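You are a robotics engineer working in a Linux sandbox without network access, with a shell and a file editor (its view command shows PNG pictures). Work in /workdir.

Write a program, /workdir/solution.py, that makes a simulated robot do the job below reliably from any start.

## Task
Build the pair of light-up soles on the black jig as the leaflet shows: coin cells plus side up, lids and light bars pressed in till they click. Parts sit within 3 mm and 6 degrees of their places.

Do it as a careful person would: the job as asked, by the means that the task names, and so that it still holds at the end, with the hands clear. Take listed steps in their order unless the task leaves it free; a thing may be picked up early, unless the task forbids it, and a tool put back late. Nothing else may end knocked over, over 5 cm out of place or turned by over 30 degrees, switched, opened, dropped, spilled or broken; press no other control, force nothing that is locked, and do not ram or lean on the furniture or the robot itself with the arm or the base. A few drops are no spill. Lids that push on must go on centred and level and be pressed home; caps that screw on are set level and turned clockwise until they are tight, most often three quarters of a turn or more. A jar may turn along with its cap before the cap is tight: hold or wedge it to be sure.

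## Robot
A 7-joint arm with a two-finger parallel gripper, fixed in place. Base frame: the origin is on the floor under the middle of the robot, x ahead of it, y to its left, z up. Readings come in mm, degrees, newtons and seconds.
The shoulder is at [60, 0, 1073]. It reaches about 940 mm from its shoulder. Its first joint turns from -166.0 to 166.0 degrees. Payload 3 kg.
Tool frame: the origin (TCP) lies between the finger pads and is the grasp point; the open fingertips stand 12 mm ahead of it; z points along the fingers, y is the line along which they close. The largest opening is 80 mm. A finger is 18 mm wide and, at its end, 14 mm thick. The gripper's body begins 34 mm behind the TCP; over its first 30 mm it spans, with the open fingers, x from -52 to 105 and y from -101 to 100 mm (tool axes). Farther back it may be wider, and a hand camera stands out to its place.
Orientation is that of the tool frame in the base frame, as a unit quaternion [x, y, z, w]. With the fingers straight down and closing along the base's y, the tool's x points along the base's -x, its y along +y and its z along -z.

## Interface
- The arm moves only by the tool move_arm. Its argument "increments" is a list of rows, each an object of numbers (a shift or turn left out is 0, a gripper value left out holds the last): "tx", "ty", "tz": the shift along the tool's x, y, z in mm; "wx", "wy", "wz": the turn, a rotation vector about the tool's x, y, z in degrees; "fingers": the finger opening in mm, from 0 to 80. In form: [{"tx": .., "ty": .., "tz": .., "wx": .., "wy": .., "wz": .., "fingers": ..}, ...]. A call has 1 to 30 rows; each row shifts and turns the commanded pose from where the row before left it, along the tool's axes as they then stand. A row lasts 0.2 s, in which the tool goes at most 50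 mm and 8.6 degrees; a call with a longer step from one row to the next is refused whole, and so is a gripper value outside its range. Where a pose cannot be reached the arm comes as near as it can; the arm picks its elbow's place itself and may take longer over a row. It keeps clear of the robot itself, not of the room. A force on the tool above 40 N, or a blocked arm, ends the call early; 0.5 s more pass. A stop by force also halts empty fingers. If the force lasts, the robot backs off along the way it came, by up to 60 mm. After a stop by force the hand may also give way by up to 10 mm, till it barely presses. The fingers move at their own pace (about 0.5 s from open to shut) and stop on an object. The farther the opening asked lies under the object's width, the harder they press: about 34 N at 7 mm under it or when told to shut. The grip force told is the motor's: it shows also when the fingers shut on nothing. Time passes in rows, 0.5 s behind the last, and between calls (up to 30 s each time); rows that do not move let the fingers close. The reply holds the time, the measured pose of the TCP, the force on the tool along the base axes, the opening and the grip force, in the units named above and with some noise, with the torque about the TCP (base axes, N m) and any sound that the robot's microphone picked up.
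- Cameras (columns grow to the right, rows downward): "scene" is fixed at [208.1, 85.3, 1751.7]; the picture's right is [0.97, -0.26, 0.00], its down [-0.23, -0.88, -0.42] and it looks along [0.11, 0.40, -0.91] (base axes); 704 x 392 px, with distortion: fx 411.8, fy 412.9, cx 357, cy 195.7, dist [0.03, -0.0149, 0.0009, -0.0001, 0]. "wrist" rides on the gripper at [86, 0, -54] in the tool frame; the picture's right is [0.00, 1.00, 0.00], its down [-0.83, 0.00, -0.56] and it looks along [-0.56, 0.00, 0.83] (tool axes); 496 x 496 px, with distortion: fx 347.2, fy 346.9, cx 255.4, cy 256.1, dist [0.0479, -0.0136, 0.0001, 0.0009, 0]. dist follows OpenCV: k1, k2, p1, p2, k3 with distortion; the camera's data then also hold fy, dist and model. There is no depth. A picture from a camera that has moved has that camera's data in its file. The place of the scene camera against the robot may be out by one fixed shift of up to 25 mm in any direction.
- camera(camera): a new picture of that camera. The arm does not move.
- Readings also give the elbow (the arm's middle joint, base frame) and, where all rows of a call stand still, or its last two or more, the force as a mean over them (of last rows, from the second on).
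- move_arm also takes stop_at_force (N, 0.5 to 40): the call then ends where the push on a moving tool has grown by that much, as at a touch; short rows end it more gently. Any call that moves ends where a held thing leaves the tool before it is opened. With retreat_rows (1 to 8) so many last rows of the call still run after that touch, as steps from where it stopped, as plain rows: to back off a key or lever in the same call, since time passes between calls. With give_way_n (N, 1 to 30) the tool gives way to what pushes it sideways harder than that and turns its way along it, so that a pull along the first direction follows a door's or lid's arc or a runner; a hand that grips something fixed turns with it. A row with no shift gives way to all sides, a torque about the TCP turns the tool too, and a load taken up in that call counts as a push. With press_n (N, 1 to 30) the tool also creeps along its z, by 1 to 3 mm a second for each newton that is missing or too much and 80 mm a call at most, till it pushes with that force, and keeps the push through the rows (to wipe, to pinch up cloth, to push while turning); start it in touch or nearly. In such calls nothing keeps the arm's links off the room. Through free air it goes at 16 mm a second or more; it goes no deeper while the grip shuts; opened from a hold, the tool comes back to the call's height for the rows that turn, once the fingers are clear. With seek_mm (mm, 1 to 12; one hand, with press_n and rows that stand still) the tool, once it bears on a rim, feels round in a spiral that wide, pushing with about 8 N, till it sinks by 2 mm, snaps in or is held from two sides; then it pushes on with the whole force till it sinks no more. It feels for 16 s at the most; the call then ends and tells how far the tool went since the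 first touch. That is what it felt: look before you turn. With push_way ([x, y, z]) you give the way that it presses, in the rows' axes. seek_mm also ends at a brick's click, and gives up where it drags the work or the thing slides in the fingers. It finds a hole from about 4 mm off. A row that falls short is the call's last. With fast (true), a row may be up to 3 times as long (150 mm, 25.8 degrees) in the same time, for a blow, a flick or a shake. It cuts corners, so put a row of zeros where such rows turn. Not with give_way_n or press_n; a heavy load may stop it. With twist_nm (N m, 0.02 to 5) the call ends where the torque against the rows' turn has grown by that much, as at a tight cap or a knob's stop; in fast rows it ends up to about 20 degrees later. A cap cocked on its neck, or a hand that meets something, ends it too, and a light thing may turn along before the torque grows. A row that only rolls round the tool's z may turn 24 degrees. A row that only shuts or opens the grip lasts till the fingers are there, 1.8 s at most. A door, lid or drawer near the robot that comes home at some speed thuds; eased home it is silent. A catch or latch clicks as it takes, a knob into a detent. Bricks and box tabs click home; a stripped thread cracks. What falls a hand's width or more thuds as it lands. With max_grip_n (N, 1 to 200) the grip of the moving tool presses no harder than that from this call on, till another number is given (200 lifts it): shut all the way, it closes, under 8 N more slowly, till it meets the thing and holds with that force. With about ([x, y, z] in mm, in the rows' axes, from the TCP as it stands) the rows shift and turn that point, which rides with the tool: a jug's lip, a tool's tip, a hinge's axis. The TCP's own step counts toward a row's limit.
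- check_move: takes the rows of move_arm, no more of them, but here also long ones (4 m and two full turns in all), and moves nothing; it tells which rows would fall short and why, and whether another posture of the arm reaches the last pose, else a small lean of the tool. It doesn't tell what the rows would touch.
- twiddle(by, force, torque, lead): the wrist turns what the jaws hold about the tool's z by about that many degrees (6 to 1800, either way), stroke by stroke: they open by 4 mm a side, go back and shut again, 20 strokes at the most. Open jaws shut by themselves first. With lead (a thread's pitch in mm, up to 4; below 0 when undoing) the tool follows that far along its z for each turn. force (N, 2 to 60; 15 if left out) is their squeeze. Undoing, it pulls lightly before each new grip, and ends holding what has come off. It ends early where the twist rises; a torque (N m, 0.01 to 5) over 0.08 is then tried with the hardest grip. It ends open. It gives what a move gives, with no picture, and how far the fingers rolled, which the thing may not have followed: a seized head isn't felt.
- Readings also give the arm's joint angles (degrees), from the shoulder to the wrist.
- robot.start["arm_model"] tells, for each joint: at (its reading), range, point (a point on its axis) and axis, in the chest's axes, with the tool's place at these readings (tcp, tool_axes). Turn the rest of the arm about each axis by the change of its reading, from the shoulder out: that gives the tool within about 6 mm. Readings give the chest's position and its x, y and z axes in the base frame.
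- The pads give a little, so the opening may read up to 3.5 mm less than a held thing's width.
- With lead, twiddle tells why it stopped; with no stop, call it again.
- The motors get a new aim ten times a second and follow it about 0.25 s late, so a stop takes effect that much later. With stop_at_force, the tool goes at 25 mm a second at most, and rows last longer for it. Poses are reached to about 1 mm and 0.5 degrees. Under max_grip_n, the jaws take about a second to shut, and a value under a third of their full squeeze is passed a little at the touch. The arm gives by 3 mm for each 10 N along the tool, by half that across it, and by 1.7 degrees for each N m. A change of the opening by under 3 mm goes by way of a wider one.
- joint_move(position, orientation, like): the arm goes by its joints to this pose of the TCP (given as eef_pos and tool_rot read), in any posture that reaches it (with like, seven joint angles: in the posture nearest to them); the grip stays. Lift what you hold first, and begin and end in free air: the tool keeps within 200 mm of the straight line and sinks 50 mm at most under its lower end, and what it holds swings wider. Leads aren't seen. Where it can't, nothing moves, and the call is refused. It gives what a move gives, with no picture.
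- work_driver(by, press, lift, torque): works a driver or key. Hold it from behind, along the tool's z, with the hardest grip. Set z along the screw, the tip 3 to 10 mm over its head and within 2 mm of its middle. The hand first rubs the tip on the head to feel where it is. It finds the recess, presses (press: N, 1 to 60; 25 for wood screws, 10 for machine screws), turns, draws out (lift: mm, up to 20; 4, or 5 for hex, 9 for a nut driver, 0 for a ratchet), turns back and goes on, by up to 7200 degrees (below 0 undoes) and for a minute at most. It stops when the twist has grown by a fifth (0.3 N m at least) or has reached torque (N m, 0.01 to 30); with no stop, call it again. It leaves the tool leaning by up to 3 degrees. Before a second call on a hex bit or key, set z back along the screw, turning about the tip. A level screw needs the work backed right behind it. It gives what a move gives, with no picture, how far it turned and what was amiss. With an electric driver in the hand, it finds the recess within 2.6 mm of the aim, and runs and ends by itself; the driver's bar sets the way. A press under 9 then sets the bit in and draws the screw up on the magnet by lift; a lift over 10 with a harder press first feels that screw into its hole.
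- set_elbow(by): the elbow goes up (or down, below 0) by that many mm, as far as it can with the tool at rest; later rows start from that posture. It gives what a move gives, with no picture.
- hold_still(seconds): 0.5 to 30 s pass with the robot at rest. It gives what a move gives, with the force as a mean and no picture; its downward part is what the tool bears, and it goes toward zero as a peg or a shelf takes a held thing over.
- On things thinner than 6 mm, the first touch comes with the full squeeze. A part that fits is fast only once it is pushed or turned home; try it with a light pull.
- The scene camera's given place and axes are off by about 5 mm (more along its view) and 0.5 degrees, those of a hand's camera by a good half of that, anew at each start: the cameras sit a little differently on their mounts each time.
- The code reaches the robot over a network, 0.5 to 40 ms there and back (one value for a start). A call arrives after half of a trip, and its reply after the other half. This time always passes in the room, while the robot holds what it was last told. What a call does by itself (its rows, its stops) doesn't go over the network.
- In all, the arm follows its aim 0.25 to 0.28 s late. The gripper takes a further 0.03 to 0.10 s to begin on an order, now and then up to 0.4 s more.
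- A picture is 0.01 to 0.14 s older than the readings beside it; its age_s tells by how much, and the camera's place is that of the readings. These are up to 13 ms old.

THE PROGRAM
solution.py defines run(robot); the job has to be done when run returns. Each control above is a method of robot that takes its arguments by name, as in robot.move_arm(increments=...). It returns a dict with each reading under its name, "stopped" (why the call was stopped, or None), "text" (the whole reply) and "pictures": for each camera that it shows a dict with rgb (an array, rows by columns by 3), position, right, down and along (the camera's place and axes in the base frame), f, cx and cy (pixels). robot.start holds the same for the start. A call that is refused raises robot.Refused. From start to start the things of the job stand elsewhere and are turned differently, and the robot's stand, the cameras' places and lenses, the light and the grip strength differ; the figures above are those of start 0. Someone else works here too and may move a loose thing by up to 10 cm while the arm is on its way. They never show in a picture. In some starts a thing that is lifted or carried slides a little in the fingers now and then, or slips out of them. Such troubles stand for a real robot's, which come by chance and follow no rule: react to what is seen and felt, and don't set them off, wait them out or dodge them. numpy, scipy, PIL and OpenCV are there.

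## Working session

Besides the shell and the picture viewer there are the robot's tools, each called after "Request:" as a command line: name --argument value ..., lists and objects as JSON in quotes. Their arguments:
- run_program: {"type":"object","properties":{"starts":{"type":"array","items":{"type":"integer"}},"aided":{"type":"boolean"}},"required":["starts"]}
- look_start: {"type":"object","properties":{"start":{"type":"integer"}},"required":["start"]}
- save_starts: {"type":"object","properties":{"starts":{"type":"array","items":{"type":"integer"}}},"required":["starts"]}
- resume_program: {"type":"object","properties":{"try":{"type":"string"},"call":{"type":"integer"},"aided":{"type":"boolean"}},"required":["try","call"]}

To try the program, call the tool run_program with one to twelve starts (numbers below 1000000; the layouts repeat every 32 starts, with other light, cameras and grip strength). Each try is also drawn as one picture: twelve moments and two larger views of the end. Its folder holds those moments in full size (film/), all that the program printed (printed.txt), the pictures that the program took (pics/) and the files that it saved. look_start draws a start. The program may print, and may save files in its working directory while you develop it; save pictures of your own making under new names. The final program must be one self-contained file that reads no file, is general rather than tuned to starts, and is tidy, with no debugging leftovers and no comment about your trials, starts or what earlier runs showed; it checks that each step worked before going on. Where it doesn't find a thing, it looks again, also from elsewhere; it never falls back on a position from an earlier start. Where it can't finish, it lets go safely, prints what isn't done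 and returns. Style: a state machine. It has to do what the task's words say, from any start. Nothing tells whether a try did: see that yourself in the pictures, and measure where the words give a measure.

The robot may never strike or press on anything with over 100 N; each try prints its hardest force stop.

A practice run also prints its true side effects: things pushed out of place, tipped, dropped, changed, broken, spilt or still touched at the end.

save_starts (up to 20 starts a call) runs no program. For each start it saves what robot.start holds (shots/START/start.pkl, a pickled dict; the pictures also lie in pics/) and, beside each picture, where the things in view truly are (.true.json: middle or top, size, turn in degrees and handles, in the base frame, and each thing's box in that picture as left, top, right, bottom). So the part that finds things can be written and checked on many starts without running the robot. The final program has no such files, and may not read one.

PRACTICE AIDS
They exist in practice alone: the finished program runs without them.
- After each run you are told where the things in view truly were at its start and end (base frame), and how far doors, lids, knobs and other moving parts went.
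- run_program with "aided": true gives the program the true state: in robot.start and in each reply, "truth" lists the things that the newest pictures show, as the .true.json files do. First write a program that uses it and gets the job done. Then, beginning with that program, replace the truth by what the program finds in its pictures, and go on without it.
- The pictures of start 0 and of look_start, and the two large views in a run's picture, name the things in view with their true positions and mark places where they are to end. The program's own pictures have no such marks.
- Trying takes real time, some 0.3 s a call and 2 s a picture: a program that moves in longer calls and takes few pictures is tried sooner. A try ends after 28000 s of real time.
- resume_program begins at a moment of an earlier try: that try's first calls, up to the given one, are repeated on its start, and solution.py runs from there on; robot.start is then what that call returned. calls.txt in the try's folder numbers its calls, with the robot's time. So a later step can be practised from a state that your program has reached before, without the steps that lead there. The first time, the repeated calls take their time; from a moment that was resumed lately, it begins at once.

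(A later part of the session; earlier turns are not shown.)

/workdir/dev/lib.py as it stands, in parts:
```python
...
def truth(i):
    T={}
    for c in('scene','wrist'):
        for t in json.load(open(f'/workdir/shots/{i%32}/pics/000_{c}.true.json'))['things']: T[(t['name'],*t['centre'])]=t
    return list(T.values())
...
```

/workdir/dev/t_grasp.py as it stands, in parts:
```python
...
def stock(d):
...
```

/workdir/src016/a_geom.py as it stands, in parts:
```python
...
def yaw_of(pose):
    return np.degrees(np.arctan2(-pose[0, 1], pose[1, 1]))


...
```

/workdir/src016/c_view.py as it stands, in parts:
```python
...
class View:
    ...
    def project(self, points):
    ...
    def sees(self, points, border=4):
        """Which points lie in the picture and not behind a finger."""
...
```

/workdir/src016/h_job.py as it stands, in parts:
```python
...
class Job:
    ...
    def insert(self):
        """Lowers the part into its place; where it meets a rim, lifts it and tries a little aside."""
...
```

```bash
cd /workdir && cat src/g_grasp.py; cat dev/t_stock.py dev/t_grasp.py dev/lib.py dev/ed.py dev/sum.sh dev/debug.py dev/rec.py
```

```text
# ---------------------------------------------------------------- grasps

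PAD_POINTS = grid(np.linspace(-9, 9, 37), (0,), np.linspace(-6, FINGERTIP, 73))
PAD_POINT_AREA = 0.125
RELEASE = 8.0
EASY_TWIST = 20.0


class Grasp:
    """tool: the tool's pose in the part's frame; width: that of the part between the fingers.

    With a skew the hand is turned against a slim part, which swings square as the fingers shut;
    held is then the part's pose in the tool's frame.
    """

    def __init__(self, tool, width, skew=0):
        self.held, self.width, self.skew = inverse(tool), width, skew
        self.tool = about(apply(tool, (0, 0, 8)), level((0, 0, 0), skew)) @ tool if skew else tool
        self.opening = min(80.0, width + (18 if width > 50 else 10) + 0.45 * abs(skew))


def corner_grip(site, height, tip, pitch):
    """A grip with the fingertips so far over a part's foot, the patch where the pads touch centred on the site."""
    pose = hand_pose((0, 0, 0), 0, pitch)
    pads = apply(pose, PAD_POINTS)
    touching = pads[pads[:, 2] - pads[:, 2].min() + tip < height]
    return site @ shifted(pose, (-touching[:, 0].mean(), 0, tip - pads[:, 2].min() - height / 2))


def touch_area(kind, tool):
    """How much of a finger's pad lies against the part."""
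    pads = apply(tool, PAD_POINTS) - kind.middle
    inside = (abs(pads) < kind.size / 2 - 0.3).all(1)
    if not kind.period:
        inside &= np.linalg.norm(pads[:, :2], axis=1) < (kind.radius if abs(tool[2, 1]) > 0.5 else 4.5)
    return inside.sum() * PAD_POINT_AREA


def grasps(kind, pose, room_below):
    """The ways to take a part that lies like this, each with a cost."""
    up = pose[2, :3]
    if kind.period:
        axes = [((side, 0, 0), kind.grip_width, 0) for side in (-1, 1)]
        axes += [((0, side, 0), kind.size[1], 25) for side in (-1, 1) if kind.size[1] < 60]
    else:
        first = np.arctan2(up[0], -up[1])
        axes = [((np.cos(a), np.sin(a), 0), kind.grip_width, 0) for a in first + np.radians(np.arange(0, 360, 15))]
    axes += [((0, 0, side), kind.size[2], 25) for side in (-1, 1)]
    for axis, width, cost in axes:
        roll = np.degrees(np.arcsin(min(1, abs(up @ axis))))
        if roll > 32:
            continue
        site = frame(kind.middle + (0, kind.grip_y, 0))
        z = unit(up - (up @ axis) * np.array(axis))
        site[:3, :3] = np.c_[np.cross(axis, z), axis, z]
        flat = abs(z[2]) > 0.96
        for pitch in (*range(-52, 33, 4), 34):
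            price = cost + abs(pitch) + 1.5 * roll
            if flat and (z[2] > 0 or kind is CELL):
                tip = max(kind.grip_z - 0.03 * abs(pitch), 0.5 - room_below)
                for along in (0, -7, 7, -14, 14, -19, 19):
                    if along == 0 or (kind.period and abs(along) < abs(site[:3, 0]) @ kind.size - 24 < 30):
                        tool = corner_grip(site @ frame((along, 0, 0)), kind.size[2], tip, pitch)
                        for skew in (0, -15, 15, -28, 28, -40, 40) if width < 10 and abs(pitch) < 22 else (0,):
                            yield price + abs(along) ** 1.3 + 2.5 * abs(skew), Grasp(tool, width, skew)
            if up[2] < 0.999 or pitch == 0:
                for offset in grid((0, -5, 5), (0,), (4, 1.5, 0, -1.8, -4)):
                    tool = site @ hand_pose((0, 0, 0), 0, pitch) @ frame(offset - FINGERTIP * UP)
                    area = touch_area(kind, tool)
                    if area > 9:
                        yield price + 20 + abs(offset[0]) + 300 / area, Grasp(tool, width)


def protrusion(held):
    """How far a held part's foot stands out beyond the fingertips."""
    return apply(inverse(held), grid((-9, 9), (0,), (FINGERTIP,)))[:, 2].min()


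def seatings(room, kind, held, width, seat, base):
    """The poses in which a held part can be put on a seat, each with its cost, the cheapest first."""
    if held[2, 2] > -0.5 or protrusion(held) < -1.2:
        return []
    turns = range(0, 360, kind.period) if kind.period else np.array([90, 270]) - yaw_of(inverse(held))
    found = []
    for turn in turns:
        pose = seat @ level((0, 0, 0), turn)
        tool = pose @ inverse(held)
        if room.arm.reaches(tool) and room.clearance([tool], width + RELEASE, base.stack, working=True) > 1:
            found.append((abs(room.arm.twist(tool) - EASY_TWIST) / 25, pose))
    return sorted(found, key=lambda pair: pair[0])


def laying(kind, held, width):
    """How a held part is best laid on the table.

    Returns the quarter turns that it will still be from upright, and the tool's pose over the spot.
    """
    closing = held[1, :3]
    if abs(closing[2]) < 0.5:
        sides = [side * unit(np.cross(closing, UP)) for side in (-1, 1)]
    else:
        sides = [side * np.eye(3)[axis] for side in (-1, 1) for axis in (0, 1)]
    for rank, up in [(0, UP)] + [(1, side) for side in sides if abs(side) @ kind.size < 41 or not kind.period] + [(2, -UP)]:
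        vertical = held[:3, :3] @ up
        if vertical[2] > -0.3:
            continue
        for short in (0, 3, 6):
            turn = turn_between(vertical, -UP)
            angle = np.linalg.norm(turn_of(turn))
            tool = hand_pose((0, 0, 0), 0) @ frame(turn=turn_of(turn) * max(0, 1 - short / max(angle, 1)))
            middle = apply(tool @ held, kind.middle)
            tool = shifted(tool, (-middle[0], -middle[1], -kind.lowest(tool @ held)))
            fall = max(0, -apply(tool, finger_points(width))[:, 2].min())
            if apply(tool, HAND_BODY)[:, 2].min() + fall > 1 and fall < (4 if kind is CELL and rank == 0 else 1.2):
                return rank, shifted(tool, fall * UP)
    return 3, hand_pose((0, 0, max(FINGERTIP, -kind.lowest(hand_pose((0, 0, 0), 0) @ held))), 0)


def free_spot(room, kind, held, width):
    """The tool's pose for laying a held part on the bare table nearby, where it can well be taken again."""
    arm = room.arm
    rank, tool = laying(kind, held, width)
    # A part on its side is set upright by a grasp that leans toward its top.
    top = (tool @ held)[:3, 2]
    retake = hand_pose((0, 0, 22), np.degrees(np.arctan2(-top[1], -top[0])), 32) if rank == 1 else tool
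    spots = apply(room.jig.pose, lattice(500, 0, 20))
    spots = spots[room.bench.edge_distance(spots) > kind.radius + 25]
    reach = np.linalg.norm((spots - arm.shoulder)[:, :2], axis=1)
    space = room.distance(spots + UP) - kind.radius
    cost = (np.linalg.norm(spots - arm.aim[:3, 3], axis=1) + 12 * np.maximum(0, 35 - space)
            + 3 * np.maximum(0, abs(reach - 560) - 130))
    for spot in spots[space > 8][np.argsort(cost[space > 8])][:120]:
        for twist in (0, 180, 30, -30, 150, 60, -60, 120, 90, -90):
            place = level(spot, arm.bearing(spot) + twist)
            poses = [place @ tool, place @ retake, shifted(place @ tool, 50 * UP)]
            if all(arm.reaches(pose, 20) for pose in poses) and room.clearance(poses, width + RELEASE, working=True) > 4:
                return poses[0]
    return None


def choose_grasp(room, part, seat, base, shunned=()):
    """The best way to take a part for its seat: upright, with room, and unlike the shunned tool poses."""
    kind, arm = part.kind, room.arm
    options = []
    for cost, grasp in grasps(kind, part.pose, 5 * (kind is CELL and room.board_under(part) is not None)):
        tool = part.pose @ grasp.tool
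        if arm.reaches(tool, 6) and apply(tool, finger_points(grasp.opening))[:, 2].min() > room.table + 0.15:
            tried = sum(np.linalg.norm(turn_of(inverse(other) @ tool)) < 25 and gap(other, tool) < 12 for other in shunned)
            cost += abs(arm.twist(tool) - EASY_TWIST) / 25 + 40 * tried + 15 * (not arm.reaches(tool))
            options.append((cost, tool, grasp))
    best = (np.inf, None)
    for cost, tool, grasp in sorted(options, key=lambda option: option[0]):
        if cost >= best[0]:
            break
        space = room.clearance([shifted(tool, z * UP) for z in (0, 25, 55)], grasp.opening, [part], working=True)
        if space > 0.3:
            ends = seatings(room, kind, grasp.held, grasp.width, seat, base)
            cost += ends[0][0] if ends else 60 + 150 * laying(kind, grasp.held, grasp.width)[0]
            cost += 0.6 * max(0, 8 - space) ** 2
            if cost < best[0]:
                best = (cost, grasp)
    return best[1]


import sys; sys.path.insert(0,'dev')
from lib import *
for d in sys.argv[1:]:
    arm,jig,vs=survey(d)
    n=int([l for l in open(d+'/steps.txt') if 'stock' in l][0].split()[0]) if os.path.exists(d+'/steps.txt') else 10**6
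    vs=[v for v in vs if v.n<=n]
    v=vs[0]; ring=apply(jig,lifted(np.vstack([rectangle(s,s,step=4)[0] for s in (252,272,292)]),-10)); tt=np.median(v.colours(v.project(ring[v.sees(ring)]),v.tint),0)
    for v in vs: v.sort_colours(tt)
    room=Room(arm,jig); views=[v for v in vs if v.eye[2]>room.table+240]
    print(d[5:],end=' '); T=truth(int(d.split('start')[1]))
    for kind in KINDS:
        t0=time.time(); out=[]
        for score,rough in spots(kind,views,room.jig.pose,520,12):
            sh=colour_share("table", apply(rough, lifted(kind.outline * (1 + 20 / kind.size[:2]), 0)), views)
            ok=any(np.hypot(*(rough[:2,3]-t['centre'][:2]))<12 and (kind.name.split()[-1] in t['name'] or (kind is BOARD and 'cell' in t['name'])) for t in T)
            if sh<.45 and not ok: continue
            pose,sup=pin_down(kind,views,rough)
            if (ok and (sup<.8 or score<.6 or sh<.7) and not (kind.period==360 and sup<.8)) or (not ok and sup>.5): out.append(f'{"T" if ok else "F"}{score:.2f}/{sup:.2f}/{sh:.2f}')
        if out: print('  ',kind.name,*out,end=';')
    print()
import sys; sys.path.insert(0,'dev')
from lib import *
def stock(d):
    f=d+'/room.pk'
    arm,jig,vs=survey(d); n=int([l for l in open(d+'/steps.txt') if 'stock' in l][0].split()[0]) if os.path.exists(d+'/steps.txt') else 10**6
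    v=vs[0]; ring=apply(jig,lifted(np.vstack([rectangle(s,s,step=4)[0] for s in (252,272,292)]),-10)); tt=np.median(v.colours(v.project(ring[v.sees(ring)]),v.tint),0)
    for v in vs:
        if v.n<=n: v.sort_colours(tt)
    job=Job(FakeRobot(arm.robot.start)); job.arm=arm; job.table_tint=tt; job.room=Room(arm,jig); job.views=[v for v in vs if v.n<=n]
    AK=KINDS+[CELL]
    if os.path.exists(f):
        job.room.parts=[Part(AK[k],p) for k,p in pickle.load(open(f,'rb'))]; job.room.chart(job.views)
    else:
        job.take_stock(); pickle.dump([(AK.index(p.kind),p.pose) for p in job.room.parts],open(f,'wb'))
    return job,{v.n:v for v in vs}
if __name__=='__main__':
  for d in sys.argv[1:]:
    job,V=stock(d); room,arm=job.room,job.arm; out=[]; t0=time.time(); steps=leaflet()
    for st in steps:
        base=st.on.part if st.on else room.jig; seat=base.pose@st.offset
        p=min([p for p in room.parts if p.kind is st.kind and not p.built_in],key=lambda p:gap(p.pose,seat))
        g=choose_grasp(room,p,seat,base)
        if g is None: out.append(st.kind.name+' NONE %s'%p.pose[:2,3])
        else:
            t=p.pose@g.tool; c=room.clearance([t],g.opening,[p],working=True); e=seatings(room,p.kind,g.held,g.width,seat,base)
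            pit=180-tilt_of(t)
            if pit>1 or c<7 or not e or g.width!=p.kind.grip_width: out.append(f"{st.kind.name.split()[-1]} p{pit:.0f} tw{arm.twist(t):.0f} c{c:.0f}{'' if e else ' relay'}{'' if g.width==p.kind.grip_width else ' long'}")
        p.pose=seat; p.base=base; p.built_in=True; st.part=p
    print(d[-2:],'%.0fs'%(time.time()-t0),' | '.join(out))
  if not os.environ.get('RELAY'): sys.exit()
  spot=free_spot(room,PAD,inverse(hand_pose((0,0,20),0)),40)[:3,3]*(1,1,0)+room.table*UP
  for st in steps[3:14:2]:
    K=st.kind; room.parts.remove(st.part)
    for turn in ((0,90,0),(0,180,0),(0,35,0),(35,0,0)):
        P=level(spot,10)@frame(turn=turn)@frame(-K.middle); p=Part(K,shifted(P,(room.table-K.lowest(P))*UP)); out=[]; t0=time.time()
        for k in range(4):
            g=choose_grasp(room,p,st.part.pose,st.on.part)
            if g is None: out.append('NONE'); break
            h=g.held; t=p.pose@g.tool; out.append(f'p{180-tilt_of(t):.0f} w{g.width:.0f} a{touch_area(K,g.tool):.0f}')
            if seatings(room,K,h,g.width,st.part.pose,st.on.part) or (K in(CELL,CASE) and tilt_of(p.pose)<40): out.append('seat'); break
            r,tl=laying(K,h,g.width); s=free_spot(room,K,h,g.width)
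            if s is None: out.append(f'rank{r} nospot'); break
            out.append(f'-> rank{r} p{180-tilt_of(s):.0f} tilt{tilt_of(s@h):.0f};'); P=s@h; up=P[2,:3]; a=np.eye(3)[abs(up).argmax()]*np.sign(up[abs(up).argmax()]) if K.period or r!=1 else unit(up*(1,1,0))
            P=P@about(K.middle,turn_between(a,up)); p.pose=shifted(P,(room.table-K.lowest(P))*UP)
        print(K.name,turn,'%.0fs'%(time.time()-t0),*out)
    room.parts.append(st.part)
import glob,pickle,sys,json,os,time
sys.path.insert(0,'/workdir/dev')
from mont import mont
from draw import overlay as _ov
for _f in sorted(glob.glob('/workdir/src/*.py')): exec(compile(open(_f).read(),_f,'exec'))
np.set_printoptions(suppress=True,linewidth=200,precision=2)
_G=globals()
def overlay(*a,**k): return _ov(_G,*a,**k)
def truth(i):
    T={}
    for c in('scene','wrist'):
        for t in json.load(open(f'/workdir/shots/{i%32}/pics/000_{c}.true.json'))['things']: T[(t['name'],*t['centre'])]=t
    return list(T.values())
def rundir(r): return r if os.path.isdir(str(r)) else glob.glob(f'/workdir/runs/{int(r):03d}_*')[0]
def replies(r):
    out={}
    with open(rundir(r)+'/replies.pk','rb') as f:
        while True:
            try: n,k,kw,o=pickle.load(f)
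            except Exception: break
            out[n]=(k,kw,o)
    return out
class FakeRobot:
    def __init__(s,st): s.start=st
def survey(d):
    R=replies(d); arm=Arm(FakeRobot(R[0][2]))
    jig,arm.mount,arm.mount_error,arm.reading_shift=pickle.load(open(d+'/cal.pk','rb'))
    vs=[]; op=80
    for n,(k,kw,o) in R.items():
        if 'opening' in o: op=o['opening']
        if k=='camera' and 'wrist' in o['pictures']:
            v=arm.correct(View(o['pictures']['wrist'],opening=op)); v.n=n; vs.append(v)
    return arm,jig,vs
def note(*a): pass
def sub(p,a,b,n=1):
    p='/workdir/'+p; s=open(p).read(); assert s.count(a)==n,(p,a,s.count(a)); open(p,'w').write(s.replace(a,b))
def between(p,a,b,new):
    p='/workdir/'+p; s=open(p).read(); i=s.index(a); j=s.index(b,i) if b else len(s); open(p,'w').write(s[:i]+new+s[j:])
#!/bin/sh
# short account of each try of a run: troubles and the largest final offset
for d in /workdir/runs/$1_*; do echo "${d##*start}: $(awk '/ == /{s=$3" "$4; if($0~/in the left/)s=s"L"; if($0~/in the right/)s=s"R"} / !! /{if(s!=l)printf "[%s] ",s; l=s; $2=""; printf "%s; ",substr($0,1,28)} / final /{t=$0; sub(/.*\[/,"",t); sub(/\]/,"",t); split(t,a," "); h=sqrt(a[1]^2+a[2]^2); if(h>m)m=h} END{printf "max %.1f",m}' $d/steps.txt)"; done

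_notes = None
def note(*a):
    def f(x):
        if isinstance(x, Kind): return x.name
        if isinstance(x, np.ndarray): return '[' + ' '.join('%.1f' % v for v in x.ravel()) + ']'
        return '%.2f' % x if isinstance(x, (float, np.floating)) else str(x)
    if not _notes: return
    P = [x for x in a if isinstance(x, np.ndarray) and x.shape == (4, 4)]
    if P: _pk.dump((_notes[1].n, a[0], a[1].name, P[0]), _notes[2]); _notes[2].flush()
    print(_notes[1].n, *[f(x) for x in a if not any(x is p for p in P)], file=_notes[0], flush=True)
def run(robot):
    global _notes
    robot = Rec(robot); _notes = (open('steps.txt', 'w'), robot, open('poses.pk', 'wb')); job = Job(robot)
    try: job.run()
    finally:
        a = job.arm
        if job.room: _pk.dump((shifted(job.room.jig.pose, 10 * UP), a.mount, a.mount_error, a.reading_shift), open('cal.pk', 'wb'))
import pickle as _pk
class Rec:
    """dev wrapper: logs calls and saves pictures"""
    def __init__(s, r):
        s.r = r; s.start = r.start; s.Refused = r.Refused; s.n = 0; s.log = open('log.txt', 'w'); s.all = open('replies.pk', 'wb')
        _pk.dump((0, 'start', {}, r.start), s.all)
    def __getattr__(s, k):
        def f(**kw):
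            out = getattr(s.r, k)(**kw); s.n += 1
            _pk.dump((s.n, k, kw, out), s.all); s.all.flush()
            if k != 'camera':
                t = ' | '.join(l for l in out['text'].splitlines() if not l.startswith(('chest', 'elbow', 'joints allow')))
                print(s.n, k, len(kw.get('increments', [])), {a: b for a, b in kw.items() if a != 'increments'}, t, file=s.log, flush=True)
            else: print(s.n, 'camera', kw['camera'], file=s.log, flush=True)
            return out
        return f
```

```bash
cd /workdir && python dev/t_stock.py runs/016_start70; tail -5 runs/016_start70/steps.txt; cat > /tmp/a.py <<'E'
import sys; sys.path.insert(0,'dev')
from t_grasp import *
job,V=stock('runs/016_start70')
for p in job.room.parts: print(p.kind.name,p.pose[:3,3],yaw_of(p.pose))
for t in truth(70): print(t['name'],t['centre'])
print(job.room.jig.pose[:3,3],yaw_of(job.room.jig.pose))
P=np.array([[441,138,753.]])
for v in job.views: print(v.n,v.eye,v.sees(P),v.project(P))
E
python /tmp/a.py; cat dev/show.py
```

```text
016_start70    battery case F0.50/0.56/0.50;   parts board T0.83/0.78/1.00;   battery lid T0.99/0.79/1.00;   blue light bar F0.47/0.53/0.52 T0.39/0.62/1.00;   forefoot pad T0.96/0.68/1.00;
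388 examined 0.23 [-39.5 -29.3 28.0] 98.02
388 sighting 0.30 [-36.8 -40.1 38.6]
394 sighting 0.34 [-35.5 -2.3 16.6]
394 examined 0.82 [-34.9 -3.8 22.5] 30.10
394 found [-34.9 -3.8 22.5] 30.10
left sole [306.47 635.6  739.68] -42.23272021557826
right sole [563.25 377.53 739.85] -45.28696589877549
battery case [464.39 235.14 740.  ] 164.26113370846372
battery case [360.43 328.04 739.9 ] 67.17420222449881
parts board [621.63 310.93 739.41] -38.138462533758805
parts board [146.99 665.6  739.52] 118.81112180716546
battery lid [267.59 315.24 739.83] 144.19900469040192
battery lid [ 57.86 563.81 740.16] -75.30922865906147
red light bar [290.91 387.72 740.01] -11.830597197311015
red light bar [505.34 154.8  740.33] 19.689235576016326
blue light bar [138.59 574.34 739.66] -1.5367027096087615
forefoot pad [582.38 243.09 740.52] -46.307091218109676
forefoot pad [221.9  460.78 740.43] -36.19965001006051
coin cell [621.63 310.93 756.41] -38.138462533758805
coin cell [146.99 665.6  756.52] 118.81112180716546
left trainer sole [306.0, 636.0, 751.0]
battery case [464.0, 235.0, 748.0]
coin cell [147.0, 665.0, 759.0]
forefoot pad [222.0, 461.0, 746.0]
right trainer sole [563.0, 377.0, 751.0]
battery case [360.0, 328.0, 748.0]
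coin cell [621.0, 311.0, 759.0]
forefoot pad [582.0, 244.0, 746.0]
light bar [291.0, 388.0, 746.0]
light bar [139.0, 574.0, 746.0]
battery lid [58.0, 564.0, 744.0]
light bar [505.0, 155.0, 746.0]
light bar [441.0, 138.0, 746.0]
battery lid [267.0, 316.0, 744.0]
small top block [8.0, 638.0, 757.0]
parts board [147.0, 665.0, 748.0]
[414.11 491.89 740.35] -45.02916111464002
4 [ 315.75  339.64 1131.74] [False] [[ -0.61 -17.01]]
6 [ 464.6   171.21 1122.7 ] [ True] [[234.22 159.81]]
8 [ 592.65  359.07 1110.77] [False] [[  18.69 -106.86]]
10 [ 432.43  488.75 1114.47] [False] [[ -44.44 -255.84]]
12 [ 270.9   330.61 1121.7 ] [ True] [[  4.82 122.67]]
14 [ 108.98  537.66 1123.89] [False] [[-172.16 -242.71]]
16 [ 243.21  609.26 1129.63] [False] [[-283.99 -284.08]]
18 [ 129.7   631.42 1014.34] [False] [[-283.99 -284.08]]
20 [   4.66  482.33 1051.23] [False] [[-283.99 -284.08]]
22 [389.32 457.75 996.5 ] [False] [[-152.23 -222.94]]
24 [308.09 556.87 934.16] [False] [[-53.63 439.82]]
26 [273.22 458.29 873.47] [False] [[-284.8   156.07]]
28 [349.39 404.09 880.6 ] [False] [[-283.99 -284.08]]
30 [437.93 349.09 873.27] [False] [[ 800.42 -286.89]]
32 [512.73 417.93 933.46] [False] [[ 800.42 -286.89]]
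34 [467.17 493.39 994.6 ] [False] [[785.51 211.96]]
import sys; sys.path.insert(0,'/workdir/dev')
from lib import *
# show.py out cols scale crop(r0,r1,c0,c1 or all) 014s0:n,n,n ...
out,cols,scale,crop=sys.argv[1],int(sys.argv[2]),float(sys.argv[3]),sys.argv[4]
ims=[]
for a in sys.argv[5:]:
    r,ns=a.split(':'); R=replies(f'/workdir/runs/{r.replace("s","_start")}')
    for n in ns.split(','):
        im=list(R[int(n)][2]['pictures'].values())[-1]['rgb'][::-1,::-1,::-1]
        if crop!='all': r0,r1,c0,c1=map(int,crop.split(',')); im=im[r0:r1,c0:c1]
        im=cv2.resize(im,None,fx=scale,fy=scale,interpolation=cv2.INTER_CUBIC if scale>1 else cv2.INTER_AREA); cv2.putText(im,f'{r}:{n}',(3,14),0,.45,(0,0,255)); ims.append(im)
cv2.imwrite(f'/workdir/pics/{out}.png',mont(ims,cols))
```

```bash
cd /workdir && python dev/show.py a 3 1 all 016s70:6,12,392; grep -n "" runs/016_start70/steps.txt | tail -22
```

```text
135:336 == blue light bar in the left sole [138.6 574.3 739.7] pitch 0.00 twist 6.26 width 8.90
136:338 track blue light bar 1.00 [-0.0 0.2] 0.10
137:341 at [0.1 -0.3 -0.1]
138:343 gripped blue light bar 8.00 0.72 [-1.0 -0.0 0.2]
139:346 in hand blue light bar 0.82
140:346 track left sole 0.84 [-0.1 0.2] -0.38
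141:348 in hand blue light bar 0.73
142:348 track left sole 0.80 [0.2 0.4] 0.01
143:350 down [-0.4 -0.2 3.8] left 0.21 False [0.7 0.1 -0.2] 
144:354 track left sole 0.85 [0.2 -0.9] -0.25
145:354 track blue light bar 0.97 [0.2 0.7] 0.34
146:357 pressed 12.00 -0.27 snap
147:364 sighting 0.52 [-38.2 -4.3 16.6]
148:370 examined 0.00
149:376 sighting 0.50 [-45.4 2.3 6.6]
150:382 examined 0.00
151:382 sighting 0.31 [-34.0 -26.0 16.6]
152:388 examined 0.23 [-39.5 -29.3 28.0] 98.02
153:388 sighting 0.30 [-36.8 -40.1 38.6]
154:394 sighting 0.34 [-35.5 -2.3 16.6]
155:394 examined 0.82 [-34.9 -3.8 22.5] 30.10
156:394 found [-34.9 -3.8 22.5] 30.10
```

View /workdir/pics/a.png

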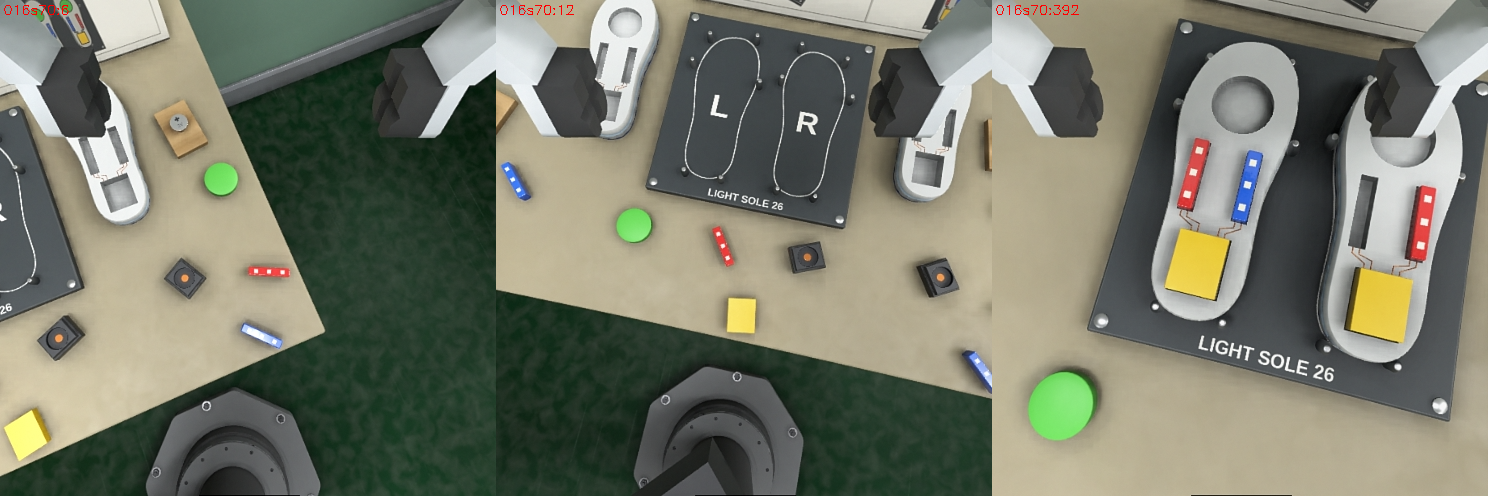

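```bash
cd /workdir && for k in lid case; do python dev/downs.py $k 016; done; cat dev/downs.py
```

```text
39 Lh90[-0.3 0.2 1.0]s1 Rh89[0.0 0.2 1.0]s6 fin[-0.7 0.2] fin[-0.1 0.5]
65 Lh90[0.1 0.2 0.5]s1 Rh90[0.7 -0.1 1.5]Bs7 Rh90[-0.1 0.3 0.8]s1 fin[-0.9 -0.2] fin[0.3 0.4]
67 Lh90[-0.2 -0.1 0.6]s1 Rh90[0.3 0.1 0.6]s6 fin[-0.2 0.2] fin[0.1 0.4]
68 Lh90[0.3 0.1 0.2]Bs0 Rh90[-0.2 -0.1 1.9]B Rh90[-0.0 -0.2 1.9]B Rh90[-0.3 0.4 1.9]B Rh90[0.2 -0.3 4.4]B Rh90[-1.0 -0.1 2.1]B Rh90[0.9 -0.3 1.9]B Rh90[0.0 2.3 4.2]B Rh90[0.2 -1.8 4.3]B Rh90[-0.0 -0.1 1.7]B Rh89[-0.4 0.3 1.6]B Rh90[0.1 1.3 0.9]s1 fin[-0.2 -0.1] fin[0.3 0.4]
69 Lh90[0.4 0.4 1.1]s6 Rh90[0.1 0.1 1.6]B Rh90[0.1 -0.1 1.8]B Rh90[0.1 0.8 0.8]s6 fin[-0.2 -0.0] fin[-0.7 1.1]
70 Lh90[-0.6 0.4 0.7]s6 Rh180[-0.2 -0.1 1.4]B Rh180[0.2 -0.1 1.8]Bs7 Rh180[-1.4 0.6 0.6]s1
39 Lh90[-0.2 -0.0 8.6] Rh90[-0.1 -0.5 9.8] fin[-0.1 0.2] fin[-0.2 -0.2]
65 Lh180[0.4 -0.1 8.9] Rh-90[-0.1 0.1 11.0] fin[0.4 0.5] fin[-0.3 -0.1]
67 Lh90[0.1 0.2 7.7] Rh90[-0.1 -0.2 9.3] fin[-0.6 0.0] fin[-0.2 -0.2]
68 Lh90[0.1 -0.2 9.4] Rh89[0.6 -0.2 9.5] fin[-0.1 0.3] fin[0.3 0.3]
69 Lh90[-0.3 0.1 9.1] Rh90[0.3 -0.0 10.4] fin[-0.2 -0.3] fin[0.5 -0.3]
70 Lh90[-0.3 -0.0 8.7] Rh90[0.2 0.3 10.5]
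import sys; sys.path.insert(0,'/workdir/dev')
from lib import *
import re
# downs.py kindword run.. : every descent: side, heading, x y left ; then the final offsets
w=sys.argv[1]
for r in sys.argv[2:]:
  for d in sorted(glob.glob(f'/workdir/runs/{r}_*')):
    jig=pickle.load(open(d+'/cal.pk','rb'))[0]; L={int(l.split()[0]):l for l in open(d+'/log.txt')}; cur='';out=[]
    for l in open(d+'/steps.txt'):
        if ' == ' in l: cur=l.split('[')[0]
        if ' down ' in l and '!!' not in l and w in cur.split(' in the')[0]:
            n=int(l.split()[0]); q=eval(re.search(r'tool_rot: (\[.*?\])',L[n]).group(1)); T=inverse(jig)@frame(turn=Rotation.from_quat(q).as_rotvec(degrees=True))
            sn=[m-n for m in range(n,n+9) if m in L and 'snap' in L[m]]
            out.append(f"{'L' if 'left' in cur else 'R'}h{yaw_of(T):.0f}"+l[l.index('['):l.index(']')+1]+('B' if 'True' in l else '')+(f's{sn[0]}' if sn else ''))
        if ' final ' in l and w in l.split(' in the')[0]: out.append('fin'+l[l.index('['):].strip())
    print(d.split('start')[1],*out)
```

```bash
cd /workdir && grep -h "final \(left\|right\) sole" runs/016_*/steps.txt runs/015_*/steps.txt | awk '{printf "%s %s %s; ", $3,$5,$6}'; echo; grep -n "track left sole\| == .*left sole\|!!" runs/016_start67/steps.txt | cut -d: -f2- | cut -c1-70
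```

```text
left [-0.0 0.7]; right [0.4 0.6]; left [-0.2 0.3]; right [-0.5 0.6]; left [-2.3 0.2]; right [1.1 0.7]; left [-0.2 0.8]; right [-0.7 0.2]; left [-0.3 0.2]; right [0.4 0.6]; left [0.5 0.8]; right [1.5 1.5]; left [0.0 -0.5]; right [0.5 0.4]; left [0.8 1.2]; right [1.0 -0.2]; 
34 == left sole [325.7 742.0 739.9] pitch 0.03 twist -25.03 width 58
36 track left sole 0.95 [-0.0 -0.3] 0.06
65 track left sole 0.95 [0.1 0.6] 0.03
77 !! it slipped from the fingers
112 == battery case in the left sole [276.6 467.7 740.1] pitch 0.01 tw
122 !! slid
124 track left sole 0.93 [-0.1 -0.5] -0.00
126 track left sole 0.76 [0.1 0.2] -0.05
138 track left sole 0.91 [-1.0 0.1] 0.20
164 == coin cell in the left sole [239.5 773.7 756.5] pitch 4.00 twist
175 track left sole 0.81 [-0.0 0.1] -0.08
177 track left sole 0.70 [-0.1 0.1] -0.03
186 track left sole 0.92 [0.0 -0.3] 0.03
216 == battery lid in the left sole [358.6 468.6 740.0] pitch 0.01 twi
226 track left sole 0.85 [0.2 0.2] -0.02
228 track left sole 0.84 [-0.0 -0.3] 0.01
242 track left sole 0.93 [0.1 0.1] -0.09
275 == red light bar in the left sole [241.9 653.6 740.0] pitch 0.00 t
285 track left sole 0.82 [-0.5 0.3] 0.04
287 track left sole 0.81 [-0.0 -0.2] 0.01
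299 track left sole 0.90 [0.2 0.1] -0.05
312 !! it slipped from the fingers
330 == blue light bar in the left sole [274.2 552.3 740.0] pitch 0.03 
340 track left sole 0.82 [0.0 0.4] -0.05
342 track left sole 0.79 [-0.0 -0.2] -0.01
351 track left sole 0.92 [0.3 -0.1] -0.00
383 == forefoot pad in the left sole [467.3 400.1 739.8] pitch 0.00 tw
393 !! slid
395 track left sole 0.85 [-0.3 0.4] 0.06
397 track left sole 0.71 [-0.0 0.0] -0.01
409 track left sole 0.92 [-1.5 -0.5] -0.61
423 !! slid
447 track left sole 0.90 [0.2 -0.3] 0.03
```

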